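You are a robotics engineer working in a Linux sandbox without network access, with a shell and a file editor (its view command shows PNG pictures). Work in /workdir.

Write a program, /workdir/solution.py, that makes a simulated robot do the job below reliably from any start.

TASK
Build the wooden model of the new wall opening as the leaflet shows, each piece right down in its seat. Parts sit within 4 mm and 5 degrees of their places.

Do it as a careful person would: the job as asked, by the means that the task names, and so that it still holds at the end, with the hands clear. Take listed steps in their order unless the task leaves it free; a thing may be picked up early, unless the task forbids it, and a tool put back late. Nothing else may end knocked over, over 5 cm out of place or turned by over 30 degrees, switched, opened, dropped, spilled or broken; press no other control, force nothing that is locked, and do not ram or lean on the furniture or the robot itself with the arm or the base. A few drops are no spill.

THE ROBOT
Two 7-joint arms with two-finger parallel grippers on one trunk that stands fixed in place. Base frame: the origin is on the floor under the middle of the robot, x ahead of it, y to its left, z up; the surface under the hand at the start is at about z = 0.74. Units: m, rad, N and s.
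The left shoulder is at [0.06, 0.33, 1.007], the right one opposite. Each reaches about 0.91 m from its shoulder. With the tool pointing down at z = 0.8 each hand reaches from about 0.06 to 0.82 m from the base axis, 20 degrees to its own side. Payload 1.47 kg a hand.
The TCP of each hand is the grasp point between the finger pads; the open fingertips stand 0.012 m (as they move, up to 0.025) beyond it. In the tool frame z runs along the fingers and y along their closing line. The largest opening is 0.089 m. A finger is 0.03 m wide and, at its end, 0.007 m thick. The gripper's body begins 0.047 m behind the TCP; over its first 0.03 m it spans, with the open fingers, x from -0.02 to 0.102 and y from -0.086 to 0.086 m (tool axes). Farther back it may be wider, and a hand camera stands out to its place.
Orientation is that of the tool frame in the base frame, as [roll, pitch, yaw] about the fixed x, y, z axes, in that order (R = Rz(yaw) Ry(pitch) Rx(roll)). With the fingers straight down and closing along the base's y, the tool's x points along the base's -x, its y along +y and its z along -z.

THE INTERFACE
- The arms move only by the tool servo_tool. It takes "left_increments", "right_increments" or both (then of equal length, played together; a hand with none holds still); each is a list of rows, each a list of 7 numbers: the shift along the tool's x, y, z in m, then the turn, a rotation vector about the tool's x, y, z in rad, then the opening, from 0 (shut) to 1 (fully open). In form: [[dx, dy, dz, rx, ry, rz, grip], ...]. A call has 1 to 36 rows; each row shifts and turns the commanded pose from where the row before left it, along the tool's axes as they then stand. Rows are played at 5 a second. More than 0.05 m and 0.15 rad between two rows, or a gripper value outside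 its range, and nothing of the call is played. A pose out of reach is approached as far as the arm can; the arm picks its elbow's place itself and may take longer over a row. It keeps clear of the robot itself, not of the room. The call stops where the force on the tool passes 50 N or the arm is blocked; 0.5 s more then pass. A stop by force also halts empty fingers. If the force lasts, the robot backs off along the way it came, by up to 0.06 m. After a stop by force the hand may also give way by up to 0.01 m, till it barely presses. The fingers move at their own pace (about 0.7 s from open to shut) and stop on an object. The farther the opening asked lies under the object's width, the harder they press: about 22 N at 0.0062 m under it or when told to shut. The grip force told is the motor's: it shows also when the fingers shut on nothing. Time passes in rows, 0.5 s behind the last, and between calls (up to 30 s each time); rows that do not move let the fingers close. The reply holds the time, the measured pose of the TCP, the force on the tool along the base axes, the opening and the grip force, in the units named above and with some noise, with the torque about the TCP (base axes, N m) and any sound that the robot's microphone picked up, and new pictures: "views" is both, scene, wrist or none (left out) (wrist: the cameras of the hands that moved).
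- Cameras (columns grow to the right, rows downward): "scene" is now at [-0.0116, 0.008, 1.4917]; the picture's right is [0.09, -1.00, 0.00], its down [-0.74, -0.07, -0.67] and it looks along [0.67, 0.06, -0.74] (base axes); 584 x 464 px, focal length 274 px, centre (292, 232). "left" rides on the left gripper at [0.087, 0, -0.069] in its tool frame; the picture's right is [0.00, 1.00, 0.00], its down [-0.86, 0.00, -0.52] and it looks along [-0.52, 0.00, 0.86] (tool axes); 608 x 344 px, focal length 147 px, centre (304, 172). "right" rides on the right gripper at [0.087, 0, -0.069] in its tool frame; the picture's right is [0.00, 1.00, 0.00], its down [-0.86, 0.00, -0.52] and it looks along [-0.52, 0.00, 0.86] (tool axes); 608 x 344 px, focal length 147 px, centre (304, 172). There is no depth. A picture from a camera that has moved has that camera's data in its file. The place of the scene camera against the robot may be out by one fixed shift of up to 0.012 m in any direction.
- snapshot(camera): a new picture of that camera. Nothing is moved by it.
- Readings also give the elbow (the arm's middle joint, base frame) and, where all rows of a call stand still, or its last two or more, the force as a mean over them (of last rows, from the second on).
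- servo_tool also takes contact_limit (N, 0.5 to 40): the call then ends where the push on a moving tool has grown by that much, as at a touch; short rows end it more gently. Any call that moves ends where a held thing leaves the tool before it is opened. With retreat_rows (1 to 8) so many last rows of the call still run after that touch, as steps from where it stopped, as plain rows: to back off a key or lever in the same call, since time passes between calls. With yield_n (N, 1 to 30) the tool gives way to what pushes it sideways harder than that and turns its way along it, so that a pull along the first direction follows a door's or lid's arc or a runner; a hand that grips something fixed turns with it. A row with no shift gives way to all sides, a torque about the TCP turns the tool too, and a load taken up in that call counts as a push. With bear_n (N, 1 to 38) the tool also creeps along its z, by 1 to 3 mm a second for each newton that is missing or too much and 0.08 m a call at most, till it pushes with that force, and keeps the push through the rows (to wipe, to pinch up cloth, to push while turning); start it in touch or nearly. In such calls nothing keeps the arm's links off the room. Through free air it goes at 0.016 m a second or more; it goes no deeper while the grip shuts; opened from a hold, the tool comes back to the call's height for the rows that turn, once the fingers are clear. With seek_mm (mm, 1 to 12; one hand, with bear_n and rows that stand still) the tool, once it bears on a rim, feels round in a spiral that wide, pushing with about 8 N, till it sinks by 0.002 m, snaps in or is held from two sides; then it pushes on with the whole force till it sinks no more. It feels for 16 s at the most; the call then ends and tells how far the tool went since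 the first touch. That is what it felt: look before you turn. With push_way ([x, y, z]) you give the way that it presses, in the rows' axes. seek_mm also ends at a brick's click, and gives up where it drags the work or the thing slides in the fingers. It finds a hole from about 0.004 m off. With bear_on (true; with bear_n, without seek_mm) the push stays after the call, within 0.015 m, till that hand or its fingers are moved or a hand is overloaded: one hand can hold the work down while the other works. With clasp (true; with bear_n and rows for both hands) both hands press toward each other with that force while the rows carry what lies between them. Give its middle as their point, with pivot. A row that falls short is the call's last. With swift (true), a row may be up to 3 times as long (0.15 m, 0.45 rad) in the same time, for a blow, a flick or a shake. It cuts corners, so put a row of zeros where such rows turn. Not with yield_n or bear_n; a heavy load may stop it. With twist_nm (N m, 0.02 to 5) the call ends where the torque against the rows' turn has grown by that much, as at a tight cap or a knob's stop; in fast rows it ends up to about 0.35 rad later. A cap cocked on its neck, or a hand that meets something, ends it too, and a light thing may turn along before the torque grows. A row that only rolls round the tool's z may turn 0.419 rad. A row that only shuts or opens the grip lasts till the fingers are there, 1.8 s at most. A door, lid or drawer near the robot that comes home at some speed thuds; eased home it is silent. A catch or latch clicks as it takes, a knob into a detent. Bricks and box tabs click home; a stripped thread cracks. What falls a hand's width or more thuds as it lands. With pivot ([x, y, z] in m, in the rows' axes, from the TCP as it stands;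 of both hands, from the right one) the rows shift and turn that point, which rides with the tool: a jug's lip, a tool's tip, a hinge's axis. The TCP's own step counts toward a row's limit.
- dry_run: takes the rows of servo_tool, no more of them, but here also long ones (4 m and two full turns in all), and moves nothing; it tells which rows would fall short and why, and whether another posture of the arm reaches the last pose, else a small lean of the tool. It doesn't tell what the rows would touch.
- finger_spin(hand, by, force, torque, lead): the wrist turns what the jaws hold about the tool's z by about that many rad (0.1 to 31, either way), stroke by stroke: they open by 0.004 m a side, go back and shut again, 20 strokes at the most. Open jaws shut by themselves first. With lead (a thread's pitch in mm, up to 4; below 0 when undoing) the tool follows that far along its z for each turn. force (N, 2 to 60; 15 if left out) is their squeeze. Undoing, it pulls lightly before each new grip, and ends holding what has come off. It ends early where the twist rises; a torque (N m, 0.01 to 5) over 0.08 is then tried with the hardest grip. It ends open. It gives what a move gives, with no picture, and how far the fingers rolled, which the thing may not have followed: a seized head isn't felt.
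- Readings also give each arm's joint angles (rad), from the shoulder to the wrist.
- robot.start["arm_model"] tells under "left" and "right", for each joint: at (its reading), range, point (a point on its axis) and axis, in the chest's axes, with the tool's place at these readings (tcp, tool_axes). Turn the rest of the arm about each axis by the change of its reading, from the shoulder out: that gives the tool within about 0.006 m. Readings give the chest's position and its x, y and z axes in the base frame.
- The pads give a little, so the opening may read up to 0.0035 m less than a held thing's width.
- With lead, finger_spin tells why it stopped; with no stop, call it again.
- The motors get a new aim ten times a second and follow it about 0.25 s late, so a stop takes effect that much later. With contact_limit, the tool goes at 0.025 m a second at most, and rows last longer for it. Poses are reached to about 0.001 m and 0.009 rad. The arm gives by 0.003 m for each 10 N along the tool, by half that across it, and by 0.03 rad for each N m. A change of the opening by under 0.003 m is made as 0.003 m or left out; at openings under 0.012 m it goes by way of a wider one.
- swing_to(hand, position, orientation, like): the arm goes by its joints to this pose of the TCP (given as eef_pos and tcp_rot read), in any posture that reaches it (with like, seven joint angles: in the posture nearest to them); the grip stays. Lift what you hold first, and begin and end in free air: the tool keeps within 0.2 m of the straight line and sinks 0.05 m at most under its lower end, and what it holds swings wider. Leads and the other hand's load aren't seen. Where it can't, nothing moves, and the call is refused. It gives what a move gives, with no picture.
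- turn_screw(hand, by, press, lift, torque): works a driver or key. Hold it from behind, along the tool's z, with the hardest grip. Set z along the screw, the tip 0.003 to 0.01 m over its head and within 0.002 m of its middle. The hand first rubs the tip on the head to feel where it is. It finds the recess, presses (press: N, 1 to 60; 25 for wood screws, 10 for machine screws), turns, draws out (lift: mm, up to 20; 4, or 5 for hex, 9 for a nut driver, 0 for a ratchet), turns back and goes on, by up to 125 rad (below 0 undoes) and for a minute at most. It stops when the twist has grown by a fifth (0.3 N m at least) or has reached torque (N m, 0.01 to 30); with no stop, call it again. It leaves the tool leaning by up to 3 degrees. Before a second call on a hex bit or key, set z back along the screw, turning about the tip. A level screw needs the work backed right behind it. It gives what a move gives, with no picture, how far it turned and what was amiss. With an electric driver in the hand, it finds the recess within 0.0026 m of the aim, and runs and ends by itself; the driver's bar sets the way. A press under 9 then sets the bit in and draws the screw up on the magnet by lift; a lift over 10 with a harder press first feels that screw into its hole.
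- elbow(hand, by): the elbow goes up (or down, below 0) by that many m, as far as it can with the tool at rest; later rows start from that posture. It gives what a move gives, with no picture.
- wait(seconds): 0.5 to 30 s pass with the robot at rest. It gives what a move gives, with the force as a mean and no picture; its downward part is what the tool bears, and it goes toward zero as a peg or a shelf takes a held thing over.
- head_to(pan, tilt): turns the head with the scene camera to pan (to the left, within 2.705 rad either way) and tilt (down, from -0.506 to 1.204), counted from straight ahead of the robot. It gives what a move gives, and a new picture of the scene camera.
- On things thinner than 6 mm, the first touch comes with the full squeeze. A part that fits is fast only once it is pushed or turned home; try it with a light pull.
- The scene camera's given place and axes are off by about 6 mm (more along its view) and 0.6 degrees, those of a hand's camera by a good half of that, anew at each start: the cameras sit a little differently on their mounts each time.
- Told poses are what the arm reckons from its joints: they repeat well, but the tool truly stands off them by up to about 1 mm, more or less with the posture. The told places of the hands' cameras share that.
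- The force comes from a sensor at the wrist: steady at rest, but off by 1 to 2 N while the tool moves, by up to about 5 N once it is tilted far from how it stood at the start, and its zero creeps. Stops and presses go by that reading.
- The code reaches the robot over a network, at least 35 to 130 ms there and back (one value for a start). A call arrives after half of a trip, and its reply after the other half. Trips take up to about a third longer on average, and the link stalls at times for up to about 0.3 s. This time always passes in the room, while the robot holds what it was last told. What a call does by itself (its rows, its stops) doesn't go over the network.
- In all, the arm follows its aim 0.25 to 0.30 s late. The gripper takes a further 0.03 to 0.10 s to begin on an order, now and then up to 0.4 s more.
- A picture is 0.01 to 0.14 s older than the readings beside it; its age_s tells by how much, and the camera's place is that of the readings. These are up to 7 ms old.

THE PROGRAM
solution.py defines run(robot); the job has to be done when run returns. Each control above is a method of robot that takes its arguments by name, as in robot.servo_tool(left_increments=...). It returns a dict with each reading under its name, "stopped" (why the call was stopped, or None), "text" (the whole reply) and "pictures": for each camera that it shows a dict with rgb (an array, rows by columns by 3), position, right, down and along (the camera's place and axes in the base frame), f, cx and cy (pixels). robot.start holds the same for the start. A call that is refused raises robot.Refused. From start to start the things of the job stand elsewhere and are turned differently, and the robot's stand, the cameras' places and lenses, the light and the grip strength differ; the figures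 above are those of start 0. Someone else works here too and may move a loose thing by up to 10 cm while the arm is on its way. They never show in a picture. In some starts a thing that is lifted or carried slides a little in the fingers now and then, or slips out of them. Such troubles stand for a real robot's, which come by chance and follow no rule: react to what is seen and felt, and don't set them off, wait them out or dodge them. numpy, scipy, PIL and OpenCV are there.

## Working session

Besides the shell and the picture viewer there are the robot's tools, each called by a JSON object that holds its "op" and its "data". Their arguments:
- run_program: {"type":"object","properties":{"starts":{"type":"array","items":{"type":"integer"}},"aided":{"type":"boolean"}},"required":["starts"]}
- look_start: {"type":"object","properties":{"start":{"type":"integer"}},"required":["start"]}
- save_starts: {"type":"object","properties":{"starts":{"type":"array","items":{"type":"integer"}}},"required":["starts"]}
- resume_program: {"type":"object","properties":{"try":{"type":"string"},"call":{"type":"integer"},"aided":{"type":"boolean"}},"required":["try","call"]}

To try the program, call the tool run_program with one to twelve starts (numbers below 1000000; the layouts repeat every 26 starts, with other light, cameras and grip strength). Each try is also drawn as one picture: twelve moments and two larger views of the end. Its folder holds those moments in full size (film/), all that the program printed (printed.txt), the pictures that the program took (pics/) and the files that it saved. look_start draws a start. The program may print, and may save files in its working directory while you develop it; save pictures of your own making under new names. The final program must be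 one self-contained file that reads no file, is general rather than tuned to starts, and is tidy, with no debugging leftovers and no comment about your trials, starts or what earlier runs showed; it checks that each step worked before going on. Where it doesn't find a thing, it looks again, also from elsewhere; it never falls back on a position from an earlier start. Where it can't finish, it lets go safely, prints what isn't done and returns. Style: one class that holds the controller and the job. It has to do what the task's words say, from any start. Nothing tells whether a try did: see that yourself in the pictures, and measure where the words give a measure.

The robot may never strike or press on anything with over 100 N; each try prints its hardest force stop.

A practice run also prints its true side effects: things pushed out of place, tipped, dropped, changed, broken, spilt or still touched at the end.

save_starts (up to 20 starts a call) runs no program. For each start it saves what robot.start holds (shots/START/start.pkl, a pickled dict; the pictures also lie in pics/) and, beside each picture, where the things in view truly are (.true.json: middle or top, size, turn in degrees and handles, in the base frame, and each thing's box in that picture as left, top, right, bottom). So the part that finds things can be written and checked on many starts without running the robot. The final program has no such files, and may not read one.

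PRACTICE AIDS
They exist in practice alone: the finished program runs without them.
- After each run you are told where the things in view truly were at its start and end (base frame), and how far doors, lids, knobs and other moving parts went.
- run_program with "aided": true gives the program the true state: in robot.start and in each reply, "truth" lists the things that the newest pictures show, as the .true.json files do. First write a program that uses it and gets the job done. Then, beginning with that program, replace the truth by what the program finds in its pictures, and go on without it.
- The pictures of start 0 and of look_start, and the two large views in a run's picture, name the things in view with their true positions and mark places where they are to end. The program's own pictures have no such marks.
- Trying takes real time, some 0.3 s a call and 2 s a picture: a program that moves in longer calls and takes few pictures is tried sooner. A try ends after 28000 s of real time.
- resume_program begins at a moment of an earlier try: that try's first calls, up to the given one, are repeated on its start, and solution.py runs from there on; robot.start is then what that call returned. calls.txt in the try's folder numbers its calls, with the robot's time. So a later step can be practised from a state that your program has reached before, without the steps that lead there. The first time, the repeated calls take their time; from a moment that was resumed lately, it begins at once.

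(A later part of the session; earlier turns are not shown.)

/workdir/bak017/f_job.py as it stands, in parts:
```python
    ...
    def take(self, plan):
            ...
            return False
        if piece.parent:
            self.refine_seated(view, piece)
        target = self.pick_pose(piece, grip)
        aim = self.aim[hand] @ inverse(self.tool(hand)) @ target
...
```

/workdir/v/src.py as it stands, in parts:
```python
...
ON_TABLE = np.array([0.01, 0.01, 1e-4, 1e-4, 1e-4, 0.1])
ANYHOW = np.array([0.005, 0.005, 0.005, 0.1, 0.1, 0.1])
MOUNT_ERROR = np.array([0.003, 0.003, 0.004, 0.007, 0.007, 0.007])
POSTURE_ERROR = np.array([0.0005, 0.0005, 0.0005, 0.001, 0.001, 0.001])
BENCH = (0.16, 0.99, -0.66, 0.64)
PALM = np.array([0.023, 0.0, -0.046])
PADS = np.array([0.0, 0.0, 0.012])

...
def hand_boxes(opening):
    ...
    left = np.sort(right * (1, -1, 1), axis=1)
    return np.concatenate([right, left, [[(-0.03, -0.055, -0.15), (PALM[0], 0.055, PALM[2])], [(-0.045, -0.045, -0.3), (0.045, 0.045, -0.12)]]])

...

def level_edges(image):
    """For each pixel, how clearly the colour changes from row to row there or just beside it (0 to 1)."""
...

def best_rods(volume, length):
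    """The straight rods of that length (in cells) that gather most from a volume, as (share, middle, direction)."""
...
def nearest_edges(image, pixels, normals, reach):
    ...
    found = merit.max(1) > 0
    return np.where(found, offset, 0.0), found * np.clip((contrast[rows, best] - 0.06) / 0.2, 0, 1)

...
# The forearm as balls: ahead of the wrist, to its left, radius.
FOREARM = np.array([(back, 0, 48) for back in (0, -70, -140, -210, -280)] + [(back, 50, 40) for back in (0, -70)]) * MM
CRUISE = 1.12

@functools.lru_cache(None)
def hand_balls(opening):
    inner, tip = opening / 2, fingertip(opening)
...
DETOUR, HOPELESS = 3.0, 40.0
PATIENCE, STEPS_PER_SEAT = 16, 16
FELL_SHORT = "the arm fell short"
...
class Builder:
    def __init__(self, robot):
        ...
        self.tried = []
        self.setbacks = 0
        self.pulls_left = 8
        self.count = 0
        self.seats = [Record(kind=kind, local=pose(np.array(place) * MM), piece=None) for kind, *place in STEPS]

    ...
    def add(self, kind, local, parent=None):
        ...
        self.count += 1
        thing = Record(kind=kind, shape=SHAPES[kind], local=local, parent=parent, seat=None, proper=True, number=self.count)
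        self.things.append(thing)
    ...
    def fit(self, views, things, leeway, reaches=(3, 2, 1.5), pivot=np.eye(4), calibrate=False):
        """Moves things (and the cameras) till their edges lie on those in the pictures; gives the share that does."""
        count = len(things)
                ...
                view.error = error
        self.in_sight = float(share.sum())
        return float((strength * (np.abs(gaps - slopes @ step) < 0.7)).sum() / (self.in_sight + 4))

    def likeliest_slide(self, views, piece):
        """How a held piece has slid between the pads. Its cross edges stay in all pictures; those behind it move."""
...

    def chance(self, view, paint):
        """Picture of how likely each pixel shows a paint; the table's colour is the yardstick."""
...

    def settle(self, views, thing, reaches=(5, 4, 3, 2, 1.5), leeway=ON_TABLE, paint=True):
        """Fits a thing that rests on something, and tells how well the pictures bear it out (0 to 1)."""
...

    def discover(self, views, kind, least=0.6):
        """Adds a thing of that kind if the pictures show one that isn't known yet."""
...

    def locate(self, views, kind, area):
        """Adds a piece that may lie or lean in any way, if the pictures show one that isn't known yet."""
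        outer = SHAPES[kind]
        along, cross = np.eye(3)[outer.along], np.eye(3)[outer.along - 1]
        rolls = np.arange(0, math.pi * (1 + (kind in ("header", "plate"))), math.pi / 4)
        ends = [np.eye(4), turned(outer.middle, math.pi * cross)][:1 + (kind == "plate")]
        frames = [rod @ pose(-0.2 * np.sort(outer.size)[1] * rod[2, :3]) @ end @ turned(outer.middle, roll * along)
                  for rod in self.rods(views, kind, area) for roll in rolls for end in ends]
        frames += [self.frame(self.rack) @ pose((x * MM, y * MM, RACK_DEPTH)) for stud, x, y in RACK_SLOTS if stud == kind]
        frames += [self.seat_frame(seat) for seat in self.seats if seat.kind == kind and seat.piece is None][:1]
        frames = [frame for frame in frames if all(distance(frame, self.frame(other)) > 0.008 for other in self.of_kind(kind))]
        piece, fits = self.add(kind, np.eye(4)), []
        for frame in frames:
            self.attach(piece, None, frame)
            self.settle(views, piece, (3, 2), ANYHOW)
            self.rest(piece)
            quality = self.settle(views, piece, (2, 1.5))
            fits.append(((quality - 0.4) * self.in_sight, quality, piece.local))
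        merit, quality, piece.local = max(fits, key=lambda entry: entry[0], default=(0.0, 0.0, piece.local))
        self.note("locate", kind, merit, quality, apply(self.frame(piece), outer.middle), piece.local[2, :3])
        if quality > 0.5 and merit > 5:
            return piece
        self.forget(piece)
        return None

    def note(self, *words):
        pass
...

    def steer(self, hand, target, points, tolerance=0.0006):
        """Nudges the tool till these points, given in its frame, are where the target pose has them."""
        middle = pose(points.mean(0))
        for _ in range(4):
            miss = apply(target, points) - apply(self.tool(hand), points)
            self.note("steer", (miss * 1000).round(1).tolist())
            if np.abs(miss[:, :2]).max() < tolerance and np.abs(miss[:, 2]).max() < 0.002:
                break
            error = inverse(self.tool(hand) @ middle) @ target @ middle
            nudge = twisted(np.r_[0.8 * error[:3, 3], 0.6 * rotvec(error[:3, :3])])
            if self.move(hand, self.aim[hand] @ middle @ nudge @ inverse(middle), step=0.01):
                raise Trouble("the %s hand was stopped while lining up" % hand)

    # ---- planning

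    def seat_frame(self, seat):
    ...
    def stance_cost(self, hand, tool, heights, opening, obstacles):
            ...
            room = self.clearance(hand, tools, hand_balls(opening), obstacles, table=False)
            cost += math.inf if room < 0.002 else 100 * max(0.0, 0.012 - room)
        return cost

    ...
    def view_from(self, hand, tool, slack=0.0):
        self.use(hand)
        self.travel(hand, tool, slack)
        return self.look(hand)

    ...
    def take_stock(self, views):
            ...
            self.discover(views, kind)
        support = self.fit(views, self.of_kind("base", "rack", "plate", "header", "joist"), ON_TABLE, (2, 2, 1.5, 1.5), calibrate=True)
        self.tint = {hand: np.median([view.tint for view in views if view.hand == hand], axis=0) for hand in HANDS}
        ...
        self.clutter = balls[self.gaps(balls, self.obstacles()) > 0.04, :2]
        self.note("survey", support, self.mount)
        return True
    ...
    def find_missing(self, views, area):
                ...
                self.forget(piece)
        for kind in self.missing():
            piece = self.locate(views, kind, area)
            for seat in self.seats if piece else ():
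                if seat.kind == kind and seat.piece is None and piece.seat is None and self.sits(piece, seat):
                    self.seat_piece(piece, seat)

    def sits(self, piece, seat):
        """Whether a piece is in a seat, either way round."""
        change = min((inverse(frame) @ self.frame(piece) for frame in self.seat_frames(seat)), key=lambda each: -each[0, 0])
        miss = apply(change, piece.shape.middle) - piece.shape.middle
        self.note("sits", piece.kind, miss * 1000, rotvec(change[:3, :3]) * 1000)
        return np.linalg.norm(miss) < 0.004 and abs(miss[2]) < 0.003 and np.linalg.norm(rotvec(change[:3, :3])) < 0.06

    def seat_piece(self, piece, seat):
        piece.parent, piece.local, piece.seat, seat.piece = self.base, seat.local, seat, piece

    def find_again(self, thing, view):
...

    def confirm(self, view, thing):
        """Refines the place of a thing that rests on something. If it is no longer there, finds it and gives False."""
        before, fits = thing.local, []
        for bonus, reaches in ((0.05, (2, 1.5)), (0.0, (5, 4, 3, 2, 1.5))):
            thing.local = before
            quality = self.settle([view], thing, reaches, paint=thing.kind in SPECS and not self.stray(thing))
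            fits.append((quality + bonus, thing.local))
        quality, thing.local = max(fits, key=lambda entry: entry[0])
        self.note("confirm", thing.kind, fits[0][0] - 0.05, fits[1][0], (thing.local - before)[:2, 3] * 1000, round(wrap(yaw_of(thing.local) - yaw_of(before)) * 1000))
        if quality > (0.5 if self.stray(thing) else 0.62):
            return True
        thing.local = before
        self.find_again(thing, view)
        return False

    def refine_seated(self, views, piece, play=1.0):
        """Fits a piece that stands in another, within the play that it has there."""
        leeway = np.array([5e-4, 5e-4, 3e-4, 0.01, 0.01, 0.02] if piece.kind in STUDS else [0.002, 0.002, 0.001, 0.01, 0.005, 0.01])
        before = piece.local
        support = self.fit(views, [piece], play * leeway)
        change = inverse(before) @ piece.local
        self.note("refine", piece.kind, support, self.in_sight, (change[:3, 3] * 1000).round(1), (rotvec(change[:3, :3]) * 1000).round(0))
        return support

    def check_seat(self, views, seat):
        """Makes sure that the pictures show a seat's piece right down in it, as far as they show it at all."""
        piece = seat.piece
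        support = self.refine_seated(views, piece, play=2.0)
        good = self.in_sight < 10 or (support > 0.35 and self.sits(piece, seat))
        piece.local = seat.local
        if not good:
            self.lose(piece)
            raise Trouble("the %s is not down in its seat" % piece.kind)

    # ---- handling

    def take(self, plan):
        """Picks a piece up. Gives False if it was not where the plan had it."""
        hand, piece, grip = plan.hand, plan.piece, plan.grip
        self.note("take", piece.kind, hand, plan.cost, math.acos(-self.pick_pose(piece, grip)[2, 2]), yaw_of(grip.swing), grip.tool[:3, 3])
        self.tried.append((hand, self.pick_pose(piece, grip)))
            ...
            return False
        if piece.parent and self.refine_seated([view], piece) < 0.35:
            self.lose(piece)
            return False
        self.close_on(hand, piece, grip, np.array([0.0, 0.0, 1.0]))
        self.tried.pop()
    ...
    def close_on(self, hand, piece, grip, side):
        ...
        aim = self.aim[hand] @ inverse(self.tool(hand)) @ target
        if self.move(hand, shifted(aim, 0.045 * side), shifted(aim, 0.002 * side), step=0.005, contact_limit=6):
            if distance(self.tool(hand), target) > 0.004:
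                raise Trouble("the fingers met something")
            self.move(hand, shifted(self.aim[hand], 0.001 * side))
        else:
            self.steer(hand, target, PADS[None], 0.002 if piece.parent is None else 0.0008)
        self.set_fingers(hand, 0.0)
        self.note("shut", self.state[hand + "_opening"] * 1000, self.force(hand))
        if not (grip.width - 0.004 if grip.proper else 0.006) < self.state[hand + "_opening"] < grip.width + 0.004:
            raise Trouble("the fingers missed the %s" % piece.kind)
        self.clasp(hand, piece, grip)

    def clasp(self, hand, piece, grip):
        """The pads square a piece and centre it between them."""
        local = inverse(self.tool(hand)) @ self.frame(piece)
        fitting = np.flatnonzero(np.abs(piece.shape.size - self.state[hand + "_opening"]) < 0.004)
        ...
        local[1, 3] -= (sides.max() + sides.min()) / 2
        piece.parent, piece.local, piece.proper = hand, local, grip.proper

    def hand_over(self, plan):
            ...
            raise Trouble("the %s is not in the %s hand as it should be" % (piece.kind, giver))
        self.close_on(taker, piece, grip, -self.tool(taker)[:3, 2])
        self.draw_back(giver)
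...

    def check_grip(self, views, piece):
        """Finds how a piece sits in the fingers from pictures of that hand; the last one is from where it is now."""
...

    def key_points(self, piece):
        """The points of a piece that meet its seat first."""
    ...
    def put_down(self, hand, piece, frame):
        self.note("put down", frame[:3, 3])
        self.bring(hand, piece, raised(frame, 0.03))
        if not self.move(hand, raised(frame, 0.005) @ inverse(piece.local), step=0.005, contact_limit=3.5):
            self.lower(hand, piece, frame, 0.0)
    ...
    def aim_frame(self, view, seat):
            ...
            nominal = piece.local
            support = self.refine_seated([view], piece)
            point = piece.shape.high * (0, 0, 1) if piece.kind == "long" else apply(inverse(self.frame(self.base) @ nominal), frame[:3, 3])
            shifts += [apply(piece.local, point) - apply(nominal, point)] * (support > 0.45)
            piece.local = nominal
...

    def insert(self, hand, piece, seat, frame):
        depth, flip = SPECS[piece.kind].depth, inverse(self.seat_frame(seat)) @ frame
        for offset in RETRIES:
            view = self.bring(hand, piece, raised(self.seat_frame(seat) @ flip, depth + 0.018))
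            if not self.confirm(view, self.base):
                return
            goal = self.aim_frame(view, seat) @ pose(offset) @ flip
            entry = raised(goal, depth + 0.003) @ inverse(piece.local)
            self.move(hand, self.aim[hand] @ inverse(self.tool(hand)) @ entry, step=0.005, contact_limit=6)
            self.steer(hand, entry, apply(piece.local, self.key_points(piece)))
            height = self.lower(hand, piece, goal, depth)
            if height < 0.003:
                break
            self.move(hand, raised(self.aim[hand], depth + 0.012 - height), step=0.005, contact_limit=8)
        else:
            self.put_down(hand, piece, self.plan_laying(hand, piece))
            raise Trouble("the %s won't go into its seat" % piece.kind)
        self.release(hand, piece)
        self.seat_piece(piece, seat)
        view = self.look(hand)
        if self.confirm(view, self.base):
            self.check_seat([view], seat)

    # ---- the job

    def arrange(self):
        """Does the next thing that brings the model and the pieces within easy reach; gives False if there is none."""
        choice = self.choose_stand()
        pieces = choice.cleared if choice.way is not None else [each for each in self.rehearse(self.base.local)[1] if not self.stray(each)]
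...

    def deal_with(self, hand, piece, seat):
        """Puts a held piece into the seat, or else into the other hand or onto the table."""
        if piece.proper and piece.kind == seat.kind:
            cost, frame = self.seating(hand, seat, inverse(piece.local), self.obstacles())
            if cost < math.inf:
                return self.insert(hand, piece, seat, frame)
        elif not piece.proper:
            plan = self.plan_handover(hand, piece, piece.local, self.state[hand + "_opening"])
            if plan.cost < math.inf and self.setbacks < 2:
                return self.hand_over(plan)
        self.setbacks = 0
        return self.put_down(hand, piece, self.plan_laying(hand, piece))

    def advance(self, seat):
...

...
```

```bash
cd /workdir && mkdir -p bak018 && cp src/*.py bak018/ && python - <<'E'
from ed import *
# shapes / constants
cut('b','def level_edges(image):','def best_rods','')
sub('b','found * np.clip((contrast[rows, best] - 0.06) / 0.2, 0, 1)','found * np.clip((contrast[rows, best] - 0.05) / 0.12, 0, 1)')
sub('b','FOREARM = np.array([(back, 0, 48) for back in (0, -70, -140, -210, -280)] + [(back, 50, 40) for back in (0, -70)]) * MM',
 'FOREARM = np.array([(back, 0, 60) for back in (0, -70, -140, -210, -280)] + [(back, 50, 45) for back in (0, -70)]) * MM')
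sub('b','ANYHOW = np.array([0.005, 0.005, 0.005, 0.1, 0.1, 0.1])\n','ANYHOW = np.array([0.005, 0.005, 0.005, 0.1, 0.1, 0.1])\nBETWEEN_PADS = np.array([0.008, 1e-4, 0.008, 0.002, 0.1, 0.002])\n')
sub('b','''PALM = np.array([0.023, 0.0, -0.046])
''','')
sub('b','(PALM[0], 0.055, PALM[2])','(0.023, 0.055, -0.046)')
sub('b','PATIENCE, STEPS_PER_SEAT = 16, 16','PATIENCE, STEPS_PER_SEAT, MISSES_PER_GRIP = 16, 24, 4')
sub('b','''@functools.lru_cache(None)
def grips_for''','''def rolls(kind, step):
    """The turns about a piece's length, and end for end, after which it fills the same room but looks different."""
    outer = SHAPES[kind]
    along, cross = np.eye(3)[outer.along], np.eye(3)[outer.along - 1]
    ends = [np.eye(4), turned(outer.middle, math.pi * cross)][:1 + (kind == "plate")]
    return [end @ turned(outer.middle, angle * along) for angle in np.arange(0, 2 * math.pi / max(1, len(symmetries(kind)) // 2), step) for end in ends]


@functools.lru_cache(None)
def grips_for''')
# seeing
sub('c','''        self.setbacks = 0
''','')
sub('c','local=pose(np.array(place) * MM), piece=None)','local=pose(np.array(place) * MM), piece=None, misses=0)')
sub('c','seat=None, proper=True, number','seat=None, proper=True, misses=0, number')
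sub('c','"""Moves things (and the cameras) till their edges lie on those in the pictures; gives the share that does."""',
 '"""Moves things (and the cameras) till their edges lie on those in the pictures; gives the share that does and their count."""')
sub('c','''        self.in_sight = float(share.sum())
        return float((strength * (np.abs(gaps - slopes @ step) < 0.7)).sum() / (self.in_sight + 4))''',
'''        return float((strength * (np.abs(gaps - slopes @ step) < 0.7)).sum() / (share.sum() + 4)), float(share.sum())''')
cut('c','    def likeliest_slide','    def chance(','')
cut('c','    def settle(','    def discover(','''    def settle(self, views, thing, start, reaches=(5, 4, 3, 2, 1.5), leeway=ON_TABLE, paint=True):
        """Fits a thing from a start: where it ends, how well the pictures bear that out (0 to 1), and by how much."""
        thing.local = start
        quality, count = self.fit(views, [thing], leeway, reaches, pose(thing.shape.middle, self.frame(thing)[:3, :3].T))
        if paint and thing.kind != "leaflet":
            studs = [other for other in self.of_kind("long", "jack") if other.parent is thing and thing.kind == "rack"]
            matches = [self.paint_match(views, part) for part in [thing] + studs]
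            quality *= math.sqrt(min(1.0, np.mean([match for match, spots in matches if spots] or [0.0]) / 0.7))
        return Record(local=thing.local, quality=quality, merit=(quality - 0.45) * count)

    def search(self, views, thing, near=False, least=0.65):
        """Puts a thing where the pictures show it, near its last place or anywhere; tells whether they do."""
        last, area = Record(local=thing.local, quality=least), BENCH
        yaws, flips = np.arange(0, math.pi * (1 + (len(PATTERNS[thing.kind]) > 1)), 0.05), [np.eye(4)]
        if near:
            area, yaws = np.repeat(last.local[:2, 3], 2) + (-0.14, 0.14, -0.14, 0.14), yaw_of(last.local) + np.arange(-0.8, 0.81, 0.05)
        elif thing.kind in ("base", "rack", "plate"):
            flips.append(flat_pose(0, sum(PATTERNS[thing.kind][0][2][0][0][2:]) * MM, 0, math.pi))
        fits = [self.settle(views, thing, local @ flip) for local in self.candidates(views, thing, area, yaws) for flip in flips]
        best = max([last] + fits, key=lambda each: each.quality)
        thing.local = best.local
        self.note("search", thing.kind, best.quality, best.local[:2, 3], np.sort([each.quality for each in fits])[-3:])
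        return best is not last

''')
sub('c','def discover(self, views, kind, least=0.6):','def discover(self, views, kind, least=0.65):')
cut('c','    def locate(','    def note(','''    def locate(self, views, kind, area):
        """Adds a piece that may lie or lean in any way, if the pictures show one that isn't known yet."""
        sag = 0.2 * np.sort(SHAPES[kind].size)[1]
        frames = [raised(rod, -sag) @ roll for rod in self.rods(views, kind, area) for roll in rolls(kind, math.pi / 4)]
        frames += [self.frame(self.rack) @ slot for slot in self.free_slots(kind)] + [self.seat_frame(self.next_seat(kind))]
        piece, fits = self.add(kind, np.eye(4)), []
        for frame in frames:
            self.settle(views, piece, raised(frame, -self.table), (3, 2), ANYHOW, paint=False)
            self.rest(piece)
            fits.append(self.settle(views, piece, piece.local, (2, 1.5)))
        best = max(fits, key=lambda each: each.merit)
        piece.local = best.local
        self.note("locate", kind, best.merit, best.quality, apply(self.frame(piece), piece.shape.middle), piece.local[2, :3], np.sort([each.merit for each in fits])[-4:])
        if best.quality > 0.55 and best.merit > 5:
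            return piece
        self.forget(piece)
        return None

    def free_slots(self, kind):
        slots = [pose((x * MM, y * MM, RACK_DEPTH)) for stud, x, y in RACK_SLOTS if stud == kind]
        return [slot for slot in slots if all(stud.parent is not self.rack or distance(stud.local, slot) > 0.01 for stud in self.of_kind(kind))]

''')
# moving
cut('d','    def steer(','','''    def steer(self, hand, target, points, tolerance=0.0006):
        """Nudges the tool till these points, given in its frame, are where the target pose has them; tells whether it could."""
        middle = pose(points.mean(0))
        for _ in range(4):
            miss = apply(target, points) - apply(self.tool(hand), points)
            self.note("steer", (miss * 1000).round(1).tolist())
            if np.abs(miss[:, :2]).max() < tolerance and np.abs(miss[:, 2]).max() < 0.002:
                break
            error = inverse(self.tool(hand) @ middle) @ target @ middle
            nudge = twisted(np.r_[0.8 * error[:3, 3], 0.6 * rotvec(error[:3, :3])])
            if np.abs(miss.mean(0)).max() > 0.006 or self.move(hand, self.aim[hand] @ middle @ nudge @ inverse(middle), contact_limit=6):
                return False
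        return True

''')
# planning
sub('e','''            cost += math.inf if room < 0.002 else 100 * max(0.0, 0.012 - room)
''','''            arm_room = self.gaps(self.posture(hand, tools[0]).balls, obstacles).min()
            cost += math.inf if room < 0.002 else 100 * max(0.0, 0.012 - room) + 120 * max(0.0, 0.045 - arm_room)
''')
# job
sub('f','''        support = self.fit(views, self.of_kind("base", "rack", "plate", "header", "joist"), ON_TABLE, (2, 2, 1.5, 1.5), calibrate=True)''',
'''        self.fit(views, self.of_kind("base", "rack", "plate", "header", "joist"), ON_TABLE, (2, 2, 1.5, 1.5), calibrate=True)''')
sub('f','self.note("survey", support, self.mount)','self.note("survey", self.mount)')
cut('f','        for kind in self.missing():\n            piece = self.locate','    def seat_piece','''        for kind in self.missing():
            piece = self.locate(views, kind, area)
            if piece and self.sits(piece, self.seat_frame(self.next_seat(kind))):
                self.seat_piece(piece, self.next_seat(kind))
            for slot in self.free_slots(kind) if piece else ():
                if self.sits(piece, self.frame(self.rack) @ slot):
                    piece.parent, piece.local = self.rack, slot

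    def sits(self, piece, frame):
        """Whether a piece is at a frame, or turned from there in a way that makes no difference."""
        change = min((inverse(frame) @ self.frame(piece) @ turn for turn in symmetries(piece.kind)), key=lambda each: -each.trace())
        miss = apply(change, piece.shape.middle) - piece.shape.middle
        self.note("sits", piece.kind, (miss * 1000).round(1), (rotvec(change[:3, :3]) * 1000).round(0))
        return np.linalg.norm(miss) < 0.004 and abs(miss[2]) < 0.003 and angle_between(change, np.eye(4)) < 0.07

''')
cut('f','    def confirm(','    # ---- handling','''    def confirm(self, view, thing):
        """Refines the place of a thing that rests on something. If it is no longer there, finds it and gives False."""
        before, paint = thing.local, thing.kind in SPECS and not self.stray(thing)
        near, far = (self.settle([view], thing, before, reaches, paint=paint) for reaches in ((2, 1.5), (5, 4, 3, 2, 1.5)))
        best = far if far.quality > near.quality + 0.05 else near
        self.note("confirm", thing.kind, near.quality, far.quality, (best.local - before)[:2, 3] * 1000, round(wrap(yaw_of(best.local) - yaw_of(before)) * 1000))
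        found = best.quality > (0.55 if self.stray(thing) else 0.68)
        thing.local = best.local if found else before
        if not found:
            self.find_again(thing, view)
        return found

    def refine_seated(self, views, piece, play=1.0):
        """Fits a piece that stands in another, within the play that it has there."""
        leeway = np.array([5e-4, 5e-4, 3e-4, 0.01, 0.01, 0.02] if piece.kind in STUDS else [0.002, 0.002, 0.001, 0.01, 0.005, 0.01])
        before = piece.local
        result = self.fit(views, [piece], play * leeway)
        self.note("refine", piece.kind, *result, ((inverse(before) @ piece.local)[:3, 3] * 1000).round(1), (rotvec((inverse(before) @ piece.local)[:3, :3]) * 1000).round(0))
        return result

    def looks_seated(self, views, seat, least=0.55):
        """Whether the pictures show a seat's piece right down in it, as far as they show it at all."""
        support, count = self.refine_seated(views, seat.piece, play=2.0)
        result = count < 10 or (support > least and self.sits(seat.piece, self.seat_frame(seat)))
        seat.piece.local = seat.local
        return result

    def inspect(self, seats, point):
        """Looks at these seats from four sides of a point; a piece that isn't in its seat has to be found anew."""
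        views = self.views_round(point)
        if not self.confirm(views[-1], self.base):
            views = self.views_round(self.frame(self.base)[:3, 3])
        self.fit(views, [self.base], ON_TABLE)
        wrong = [seat for seat in seats if not self.looks_seated(views, seat, least=0.45)]
        for seat in wrong:
            self.lose(seat.piece)
        if wrong:
            raise Trouble("the %s is not down in its seat" % wrong[0].kind)

''')
sub('f','''        if piece.parent and self.refine_seated([view], piece) < 0.35:
            self.lose(piece)
            return False
''','''        if piece.parent:
            self.refine_seated([view], piece)
''')
sub('f','math.acos(-self.pick_pose(piece, grip)[2, 2])','math.acos(min(1, -self.pick_pose(piece, grip)[2, 2]))')
cut('f','        if self.move(hand, shifted(aim, 0.045 * side)','    def clasp(','''        if self.move(hand, shifted(aim, 0.045 * side), shifted(aim, 0.002 * side), step=0.005, contact_limit=6):
            self.move(hand, shifted(self.aim[hand], 0.001 * side))
        else:
            self.steer(hand, target, PADS[None], 0.002 if piece.parent is None else 0.0008)
        if distance(self.tool(hand), target) > 0.005:
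            raise Trouble("the fingers met something")
        self.set_fingers(hand, 0.0)
        self.note("shut", self.state[hand + "_opening"] * 1000, self.force(hand))
        if not (grip.width - 0.004 if grip.proper else 0.006) < self.state[hand + "_opening"] < grip.width + 0.004:
            if piece.parent not in HANDS:
                self.lose(piece)
            raise Trouble("the fingers missed the %s" % piece.kind)
        self.clasp(hand, piece, grip)

''')
sub('f','piece.parent, piece.local, piece.proper = hand, local, grip.proper','piece.parent, piece.local, piece.proper, piece.misses = hand, local, grip.proper, 0')
cut('f','        before = piece.local\n        support = self.settle([self.look(taker)]','        self.close_on(taker','''        before = piece.local
        seen = self.settle([self.look(taker)], piece, before, leeway=ANYHOW / 4, paint=False)
        self.note("seen", seen.quality, (inverse(before) @ piece.local)[:3, 3] * 1000, rotvec((inverse(before) @ piece.local)[:3, :3]) * 1000)
        if seen.quality < 0.5:
            piece.local = before
            raise Trouble("the %s is not in the %s hand as it should be" % (piece.kind, giver))
''')
cut('f','    def check_grip(','    def key_points(','''    def check_grip(self, hand, piece):
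        """Shows a held piece to the other hand's camera, which sees from the side how it has slid between the pads."""
        other, side, before = OTHER[hand], SIDE[hand], piece.local
        self.use(hand)
        self.travel(hand, tool_pose((0.43, 0.09 * side, 1.23), 0.0, 0.3), slack=0.03)
        self.travel(other, tool_pose((0.43, -0.09 * side, 1.17), side * math.pi / 2, 1.1), slack=0.03)
        view = self.look(other)
        self.park(other)
        turns = np.arange(-0.25, 0.26, 0.008 / np.abs(apply(before, piece.shape.corners) - PADS).max())
        slides = [pose((x, 0, z)) @ turned(PADS, (0, turn, 0)) for x in (-0.008, 0.0, 0.008) for z in (0.0, 0.008) for turn in turns]
        ways = [np.eye(4)] if piece.proper or piece.kind not in ("header", "plate") else rolls(piece.kind, math.pi / 2)
        fits = [self.settle([view], piece, slide @ before @ way, (4, 3, 2, 1.5), BETWEEN_PADS, paint=False) for slide in slides for way in ways]
        best = max(fits, key=lambda each: each.merit)
        piece.local = best.local if best.quality > 0.55 else before
        self.note("grip", best.quality, best.merit, (apply(best.local, self.key_points(piece)) - apply(before, self.key_points(piece))).round(4).ravel() * 1000, (rotvec((best.local @ inverse(before))[:3, :3]) * 1000).round(0))

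''')
sub('f','        self.bring(hand, piece, raised(frame, 0.03))\n','        self.use(hand)\n        self.travel(hand, raised(frame, 0.03) @ inverse(piece.local))\n')
sub('f','support = self.refine_seated([view], piece)','support, _ = self.refine_seated([view], piece)')
sub('f','* (support > 0.45)','* (support > 0.5)')
cut('f','    def insert(','    # ---- the job','''    def insert(self, hand, piece, seat, frame):
        """One try at putting a held piece into a seat. After a miss, the next one aims a little differently."""
        depth, flip = SPECS[piece.kind].depth, inverse(self.seat_frame(seat)) @ frame
        view = self.view_from(hand, raised(frame, depth + 0.018) @ inverse(piece.local))
        if not self.confirm(view, self.base):
            return
        goal = self.aim_frame(view, seat) @ pose(RETRIES[seat.misses % len(RETRIES)]) @ flip
        entry = raised(goal, depth + 0.003) @ inverse(piece.local)
        if (not self.move(hand, self.aim[hand] @ inverse(self.tool(hand)) @ entry, step=0.005, contact_limit=5)
                and self.steer(hand, entry, apply(piece.local, self.key_points(piece)))
                and self.lower(hand, piece, goal, depth) < 0.0025):
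            self.release(hand, piece)
            self.seat_piece(piece, seat)
            self.check_seat(hand, seat)
        else:
            seat.misses += 1
            piece.misses += 1
            self.move(hand, raised(self.aim[hand], goal[2, 3] + depth + 0.018 - self.frame(piece)[2, 3]), step=0.005, contact_limit=8)

    def check_seat(self, hand, seat):
        """Looks from the side at the piece that the hand has just let go, and from all round if that leaves a doubt."""
        tool = self.aim[hand]
        sides = [self.within_reach(hand, shifted(tool, offset * tool[:3, 1]), max(tool[2, 3], 1.05)) for offset in (-0.12, 0.12)]
        view = self.view_from(hand, min(sides, key=lambda side: self.posture(hand, side).stretch), slack=0.05)
        if not (self.confirm(view, self.base) and self.looks_seated([view], seat)):
            self.inspect([seat], self.seat_frame(seat)[:3, 3])

''')
cut('f','    def deal_with(','    def advance(','''    def deal_with(self, hand, piece, seat):
        """Puts a held piece into the seat, or else into the other hand or onto the table."""
        if (piece.misses or not piece.proper) and piece.misses <= MISSES_PER_GRIP:
            self.check_grip(hand, piece)
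        if piece.misses < MISSES_PER_GRIP and piece.proper and piece.kind == seat.kind:
            cost, frame = self.seating(hand, seat, inverse(piece.local), self.obstacles())
            if cost < math.inf:
                return self.insert(hand, piece, seat, frame)
        if piece.misses < 2 and not piece.proper:
            plan = self.plan_handover(hand, piece, piece.local, self.state[hand + "_opening"])
            if plan.cost < math.inf:
                return self.hand_over(plan)
        return self.put_down(hand, piece, self.plan_laying(hand, piece))

''')
cut('f','    def inspect(self):\n','    def work(','')
sub('f','''                    self.advance(seat)
                    self.setbacks = 0
''','''                    self.advance(seat)
''')
sub('f','        self.inspect()\n','        self.inspect(self.seats, self.frame(self.base)[:3, 3])\n')
sub('f','''        self.setbacks += 1
''','')
sub('f','''            if self.held(hand):
                self.move(hand, raised(self.aim[hand], 0.03)''','''            if self.held(hand):
                self.held(hand).misses += 1
                self.move(hand, raised(self.aim[hand], 0.03)''')
E
./build.sh; cat t4.py; grep -n "in_sight\|setbacks\|PALM" src/*.py
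```

```text
from top import *
import os
for i in map(int,sys.argv[1:]):
    f=f'v/stock{i}.pkl'
    if not os.path.exists(f):
        b=builder(i);b.take_stock(views(b,survey(i)));pickle.dump({k:v for k,v in vars(b).items() if k!='robot'},open(f,'wb'))
    b=stock(i);t1=time.time();N=[];b.note=lambda *w:N.append(w)
    o=f'{i} {b.base.local[:2,3]} {math.degrees(yaw_of(b.base.local)):.0f}'
    def stow(p,kc=None):
        pl=b.plan_stowing(p,kc);T=b.pick_pose(p,pl.grip);st=b.posture(pl.hand,T).stretch;b.attach(p,None,pl.goal);return f' [{p.kind[0]}{pl.hand[0]} {pl.cost:.1f}'+(f' t{math.acos(-T[2,2]):.1f} s{yaw_of(pl.grip.swing):.1f} st{st:.3f}' if pl.cost>1.5 else '')+']'
    try:
        for k in range(8):
            N.clear();c=b.choose_stand();o+=' | %.0f'%N[0][1]
            if c.way is None: break
            o+=f' >{b.base.local[:2,3]+c.way[-1,:2]}'
            for p in c.cleared: o+=stow(p,c.way)
            pl=b.plan_pull(c.way);o+=f' pull {pl.hand[0]} a{pl.grip[0,3]:.2f} r{pl.roll} {len(pl.stroke)}/{len(c.way)}';b.base.local=shifted(b.base.local,pl.stroke[-1])
        for p in b.rehearse(b.base.local)[1]: o+=stow(p)
        o+=' final %.1f'%b.rehearse(b.base.local)[0]
    except Trouble as e: o+=' TROUBLE '+str(e)
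    print(o,'%.0fs'%(time.time()-t1),flush=True);np.save(f'v/top{i}.npy',top(b,300,str(i)))
```

```bash
cd /workdir && cat > t18.py <<'E'
from off import *
for i in map(int,sys.argv[1:]):
    b=builder(i);N=[];b.note=lambda *w:N.append(w);S=survey(i);V=views(b,S);b.take_stock(V);T=truths(S)
    extra=[]
    for k in('joist','plate','header'):
        t=b.discover(V,k,least=0.1)
        if t: extra.append('%s %.2f'%(k,N[-1][2]));b.forget(t)
    del b.note
    pickle.dump({k:v for k,v in vars(b).items() if k!='robot'},open(f'v/stock{i}.pkl','wb'))
    E=[np.array(t['centre'])[:2]-min((b.frame(u)[:2,3] for u in b.of_kind(KIND[t['name']])),key=lambda p:np.linalg.norm(p-t['centre'][:2]),default=np.zeros(2)) for t in T if t['name'] in KIND]
    print(i,b.missing(),' '.join('%s%.2f'%(w[1][0],w[2]) for w in N[:11] if w[0]=='search'),'| false',*extra,'| err',np.mean(E,0)*1000,np.abs(E-np.mean(E,0)).max().round(4)*1000,flush=True)
E
export OMP_NUM_THREADS=1 OPENBLAS_NUM_THREADS=1; (python t18.py $(seq 0 2 25) > v/o1.txt 2>&1 &  python t18.py $(seq 1 2 25) > v/o2.txt 2>&1; wait); cat v/o1.txt v/o2.txt | sort -n | cut -c1-200
```

```text
0 [] b0.60 r0.87 l0.82 p0.84 h0.91 j0.93 j0.97 j0.90 j0.90 j0.89 j0.88 | false joist 0.24 header 0.12 | err [-0.1   0.64] 1.3
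1 [] b0.60 r0.86 l0.82 p0.88 h0.92 j0.92 j0.91 j0.89 j0.89 j0.88 j0.86 | false joist 0.63 plate 0.12 header 0.14 | err [-0.53 -0.26] 0.7
2 [] b0.77 r0.93 l0.88 p0.92 h0.92 j0.96 j0.93 j0.92 j0.93 j0.90 j0.86 | false joist 0.87 header 0.16 | err [ 0.85 -1.51] 0.8
3 [] b0.53 r0.93 l0.86 p0.90 h0.91 j0.93 j0.94 j0.92 j0.95 j0.90 j0.88 | false joist 0.27 plate 0.20 header 0.16 | err [-0.14 -1.28] 1.0
4 [] b0.81 r0.80 l0.86 p0.79 h0.94 j0.93 j0.90 j0.88 j0.90 j0.88 j0.86 | false joist 0.36 plate 0.18 header 0.18 | err [-0.54 -2.05] 0.8
5 [] b0.52 r0.87 l0.81 p0.95 h0.95 j0.96 j0.93 j0.93 j0.98 j0.89 j0.83 | false joist 0.97 plate 0.12 header 0.18 | err [ 3.19 -2.22] 0.6
6 [] b0.61 r0.87 l0.82 p0.86 h0.93 j0.88 j0.81 j0.82 j0.80 j0.79 j0.74 | false joist 0.32 plate 0.19 header 0.20 | err [-2.17 -0.03] 1.8
7 [] b0.67 r0.90 l0.89 p0.91 h0.97 j0.93 j0.97 j0.93 j0.96 j0.87 j0.79 | false joist 0.26 plate 0.12 header 0.16 | err [ 1.76 -1.39] 0.7
8 [] b0.58 r0.92 l0.88 p0.78 h0.91 j0.97 j0.93 j0.91 j0.89 j0.87 j0.86 | false joist 0.53 header 0.12 | err [ 0.62 -0.03] 1.0
9 [] b0.77 r0.88 l0.90 p0.81 h0.92 j0.94 j0.94 j0.91 j0.92 j0.89 j0.85 | false joist 0.35 header 0.16 | err [-2.07  0.57] 0.8
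10 [] b0.62 r0.86 l0.80 p0.91 h0.92 j0.93 j0.89 j0.85 j0.85 j0.85 j0.83 | false joist 0.26 header 0.26 | err [ 0.61 -0.69] 0.9
11 [] b0.48 r0.93 l0.88 p0.91 h0.93 j0.92 j0.90 j0.90 j0.89 j0.87 j0.86 | false joist 0.91 plate 0.27 header 0.34 | err [-0.61 -1.26] 0.8
12 [] b0.51 r0.90 l0.87 p0.79 h0.96 j0.93 j0.91 j0.90 j0.88 j0.80 j0.80 | false joist 0.41 plate 0.11 header 0.18 | err [ 0.99 -1.7 ] 1.0
13 [] b0.68 r0.90 l0.86 p0.88 h0.97 j0.95 j0.89 j0.93 j0.84 j0.81 j0.79 | false joist 0.29 | err [-3.36 -1.39] 0.8
14 [] b0.71 r0.91 l0.83 p0.88 h0.94 j0.96 j0.95 j0.94 j0.92 j0.88 j0.87 | false joist 0.36 plate 0.13 header 0.19 | err [ 1.1  -0.47] 0.8
15 [] b0.50 r0.90 l0.91 p0.92 h0.98 j0.94 j0.97 j0.94 j0.93 j0.92 j0.86 | false joist 0.26 plate 0.27 header 0.15 | err [0.64 1.91] 1.0
16 [] b0.64 r0.89 l0.83 p0.82 h0.91 j0.93 j0.92 j0.91 j0.90 j0.89 j0.89 | false joist 0.91 plate 0.11 header 0.35 | err [ 0.26 -1.25] 1.1
17 [] b0.58 r0.88 l0.85 p0.89 h0.91 j0.94 j0.96 j0.94 j0.95 j0.89 j0.77 | false joist 0.96 header 0.13 | err [0.43 0.26] 0.7
18 [] b0.52 r0.79 l0.83 p0.80 h0.89 j0.85 j0.87 j0.85 j0.82 j0.79 j0.78 | false joist 0.77 plate 0.12 header 0.16 | err [-2.07 -1.48] 1.2
19 [] b0.76 r0.85 l0.83 p0.92 h0.96 j0.95 j0.90 j0.90 j0.85 j0.83 j0.76 | false joist 0.44 plate 0.18 header 0.27 | err [ 0.3  -0.95] 1.1
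20 [] b0.50 r0.86 l0.87 p0.72 h0.88 j0.92 j0.97 j0.92 j0.88 j0.82 j0.82 | false joist 0.62 plate 0.24 header 0.15 | err [-2.38 -1.54] 1.7
21 [] b0.63 r0.92 l0.84 p0.87 h0.93 j0.87 j0.87 j0.92 j0.87 j0.84 j0.82 | false joist 0.55 plate 0.16 header 0.20 | err [-1.7  -0.06] 0.7
22 [] b0.47 r0.88 l0.90 p0.89 h0.95 j0.95 j0.92 j0.94 j0.90 j0.89 j0.87 | false joist 0.97 plate 0.13 header 0.14 | err [ 2.96 -1.5 ] 0.8
23 [] b0.55 r0.78 l0.78 p0.85 h0.89 j0.89 j0.92 j0.90 j0.95 j0.87 j0.87 | false joist 0.87 plate 0.19 header 0.12 | err [-0.68  1.5 ] 0.8
24 [] b0.69 r0.84 l0.80 p0.85 h0.94 j0.96 j0.93 j0.92 j0.91 j0.89 j0.86 | false joist 0.60 header 0.30 | err [-4.81 -2.23] 0.9
25 [] b0.55 r0.87 l0.84 p0.84 h0.93 j0.93 j0.93 j0.89 j0.89 j0.87 j0.82 | false joist 0.45 plate 0.11 header 0.17 | err [-0.41 -0.92] 1.1
```

```bash
cd /workdir && python - <<'E'
from ed import *
sub('c','''        return Record(local=thing.local, quality=quality, merit''','''        twins = self.solids([(self.frame(other), other.shape.boxes) for other in self.of_kind(thing.kind) if other is not thing])
        if len(twins.halves) and (self.gaps(carried(self.frame(thing), thing.shape.balls) * (1, 1, 1, 0), twins) == 0).mean() > 0.2:
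            quality = 0.0
        return Record(local=thing.local, quality=quality, merit''')
E
export OMP_NUM_THREADS=1 OPENBLAS_NUM_THREADS=1; (python t18.py 2 5 11 16 > v/o1.txt 2>&1 &  python t18.py 17 22 23 18 > v/o2.txt 2>&1; wait); cat v/o1.txt v/o2.txt | sort -n | cut -c1-200; (python t4.py $(seq 0 2 25) > v/o1.txt 2>&1 &  python t4.py $(seq 1 2 25) > v/o2.txt 2>&1; wait); cat v/o1.txt v/o2.txt | sort -n | cut -c1-260
```

```text
2 [] b0.77 r0.93 l0.88 p0.92 h0.92 j0.96 j0.93 j0.92 j0.93 j0.90 j0.86 | false joist 0.30 header 0.16 | err [ 0.85 -1.51] 0.8
5 [] b0.52 r0.87 l0.81 p0.95 h0.95 j0.96 j0.93 j0.93 j0.98 j0.89 j0.83 | false joist 0.29 plate 0.12 header 0.18 | err [ 3.19 -2.22] 0.6
11 [] b0.48 r0.93 l0.88 p0.91 h0.93 j0.92 j0.90 j0.90 j0.89 j0.87 j0.86 | false joist 0.43 plate 0.27 header 0.34 | err [-0.61 -1.26] 0.8
16 [] b0.64 r0.89 l0.83 p0.82 h0.91 j0.93 j0.92 j0.91 j0.90 j0.89 j0.89 | false joist 0.34 plate 0.11 header 0.35 | err [ 0.26 -1.25] 1.1
17 [] b0.58 r0.88 l0.85 p0.89 h0.91 j0.94 j0.96 j0.94 j0.95 j0.89 j0.77 | false joist 0.28 header 0.13 | err [0.43 0.26] 0.7
18 [] b0.52 r0.79 l0.83 p0.80 h0.89 j0.85 j0.87 j0.85 j0.82 j0.79 j0.78 | false joist 0.31 plate 0.12 header 0.16 | err [-2.07 -1.48] 1.2
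22 [] b0.47 r0.88 l0.90 p0.89 h0.95 j0.95 j0.92 j0.94 j0.90 j0.89 j0.87 | false joist 0.28 plate 0.13 header 0.14 | err [ 2.96 -1.5 ] 0.8
23 [] b0.55 r0.78 l0.78 p0.85 h0.89 j0.89 j0.92 j0.90 j0.95 j0.87 j0.87 | false joist 0.32 plate 0.19 header 0.12 | err [-0.68  1.5 ] 0.8
0 [ 0.64 -0.01] -90 | 46 >[0.35 0.  ] [pr 0.4] [jl 0.4] pull r a0.07 r0.0 13/13 | 17 final 17.4 10s
1 [ 0.7  -0.07] -88 | 12 [jl 0.3] final 9.6 6s
2 [ 0.66 -0.1 ] -90 | 50 >[ 0.49 -0.1 ] [pr 0.4] pull r a-0.00 r0.15 4/9 | 14 [jl 3.8 t0.9 s0.2 st0.604] final 8.2 11s
3 [ 0.62 -0.1 ] 84 | 52 >[ 0.39 -0.1 ] [pl 0.5] pull r a0.00 r0.0 11/11 | 17 [hr 5.7 t0.9 s-0.7 st0.621] final 8.8 21s
4 [ 0.85 -0.12] 38 | 530 >[ 0.46 -0.1 ] [pr 0.2] [jl 0.1] pull r a-0.04 r0.0 17/17 | 7 final 6.6 8s
5 [ 0.63 -0.1 ] -92 | 86 >[0.42 0.  ] [pr 0.4] [jl 0.3] [jl 0.1] pull r a0.03 r0.0 11/11 | 12 [jr 6.0 t0.6 s-0.7 st0.625] final 5.4 12s
6 [ 0.77 -0.07] 51 | 231 >[ 0.46 -0.1 ] [pl 0.1] pull r a0.00 r0.0 15/15 | 6 final 6.3 6s
7 [ 0.77 -0.06] 23 | 374 >[ 0.46 -0.07] [pr 1.1] [jl 0.3] pull r a-0.03 r0.0 15/15 | 6 final 6.5 7s
8 [ 0.62 -0.09] -89 | 48 >[ 0.42 -0.07] [pr 1.2] [jl 0.3] pull r a0.00 r0.0 9/9 | 7 final 7.4 7s
9 [ 0.62 -0.07] -85 | 25 >[ 0.35 -0.03] [pl 0.2] pull l a-0.04 r0.0 13/13 | 11 [jr 2.4 t0.5 s0.5 st0.606] final 6.0 11s
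10 [0.79 0.03] 85 | 445 >[0.39 0.  ] [pr 1.0] [jl 0.2] [jr 0.3] pull r a-0.07 r0.0 19/19 | 7 final 7.2 7s
11 [ 0.74 -0.08] -92 | 19 [hl 0.8] [jl 0.3] [jl 0.4] final 15.1 10s
12 [ 0.62 -0.07] -90 | 47 >[ 0.46 -0.1 ] [pl 1.9 t0.2 s0.0 st0.442] [jr 0.1] pull r a0.00 r0.0 9/9 | 10 final 9.6 11s
13 [ 0.65 -0.08] -92 | 50 >[ 0.39 -0.07] [pr 0.2] pull r a0.07 r0.0 13/13 | 12 [hl 3.5 t0.7 s0.2 st0.618] final 5.9 9s
14 [ 0.71 -0.08] -85 | 17 >[ 0.67 -0.07] pull r a0.03 r0.45 3/3 | 12 [jl 0.1] [jl 0.2] final 8.5 5s
15 [ 0.73 -0.01] 5 | 327 >[ 0.49 -0.07] [pr 0.7] pull l a-0.00 r0.0 11/11 | 6 final 5.9 6s
16 [0.62 0.05] -90 | 18 TROUBLE the joist is out of reach 5s
17 [ 0.62 -0.03] -84 | 46 >[0.35 0.  ] [pr 0.5] [jl 0.0] pull l a-0.04 r0.0 13/13 | 9 final 8.6 11s
18 [ 0.6  -0.09] -87 | 55 [pl 5.2 t0.8 s0.0 st0.610] final 47.8 9s
19 [ 0.75 -0.02] -96 | 29 >[ 0.56 -0.03] [pr 0.2] pull r a0.07 r0.45 4/9 | 10 [jl 0.3] final 8.8 7s
20 [ 0.63 -0.06] -94 | 47 >[ 0.42 -0.1 ] [pl 1.1] [jr 0.3] pull r a0.00 r0.0 11/11 | 12 final 11.7 11s
21 [ 0.74 -0.14] -88 | 15 [hl 1.6 t0.2 s0.0 st0.620] [jl 0.3] final 11.2 9s
22 [ 0.66 -0.12] 174 | 135 >[ 0.49 -0.07] [pr 0.2] pull r a0.00 r0.0 9/9 | 12 [jl 2.8 t0.5 s0.7 st0.605] final 6.9 14s
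23 [ 0.75 -0.09] -38 | 60 >[ 0.63 -0.07] [pr 0.2] pull l a-0.07 r0.0 7/7 | 12 [jl 0.2] [jl 0.2] final 12.4 16s
24 [0.77 0.01] -179 | 368 >[0.46 0.04] [pr 0.5] pull r a0.00 r0.0 15/15 | 7 final 6.6 7s
25 [ 0.61 -0.04] -94 | 46 >[ 0.35 -0.03] [pr 0.6] [jl 0.1] pull r a-0.00 r0.0 13/13 | 13 [jr 5.3 t0.6 s-0.7 st0.617] final 5.8 14s
```

```bash
cd /workdir && cat > x_force.py <<'E'
class Dev2(Dev):
    def insert(self,hand,piece,seat,frame):
        if not piece.misses and not getattr(piece,'chk',0):
            piece.chk=1;L=piece.local;self.check_grip(hand,piece);piece.local=L
        return Dev.insert(self,hand,piece,seat,frame)
Dev1=Dev
def run(robot):
    global LOG,TRACE
    TRACE=open('trace.txt','w');LOG=open('log.txt','w');b=Dev2(robot);t0=time.time()
    try: b.build()
    except Exception as e:
        LOG.write(traceback.format_exc());print('EXC',repr(e),traceback.format_exc().splitlines()[-3].strip()[:80])
    b.verdict()
E
./build.sh x_force.py
```

```text
(no output)
```

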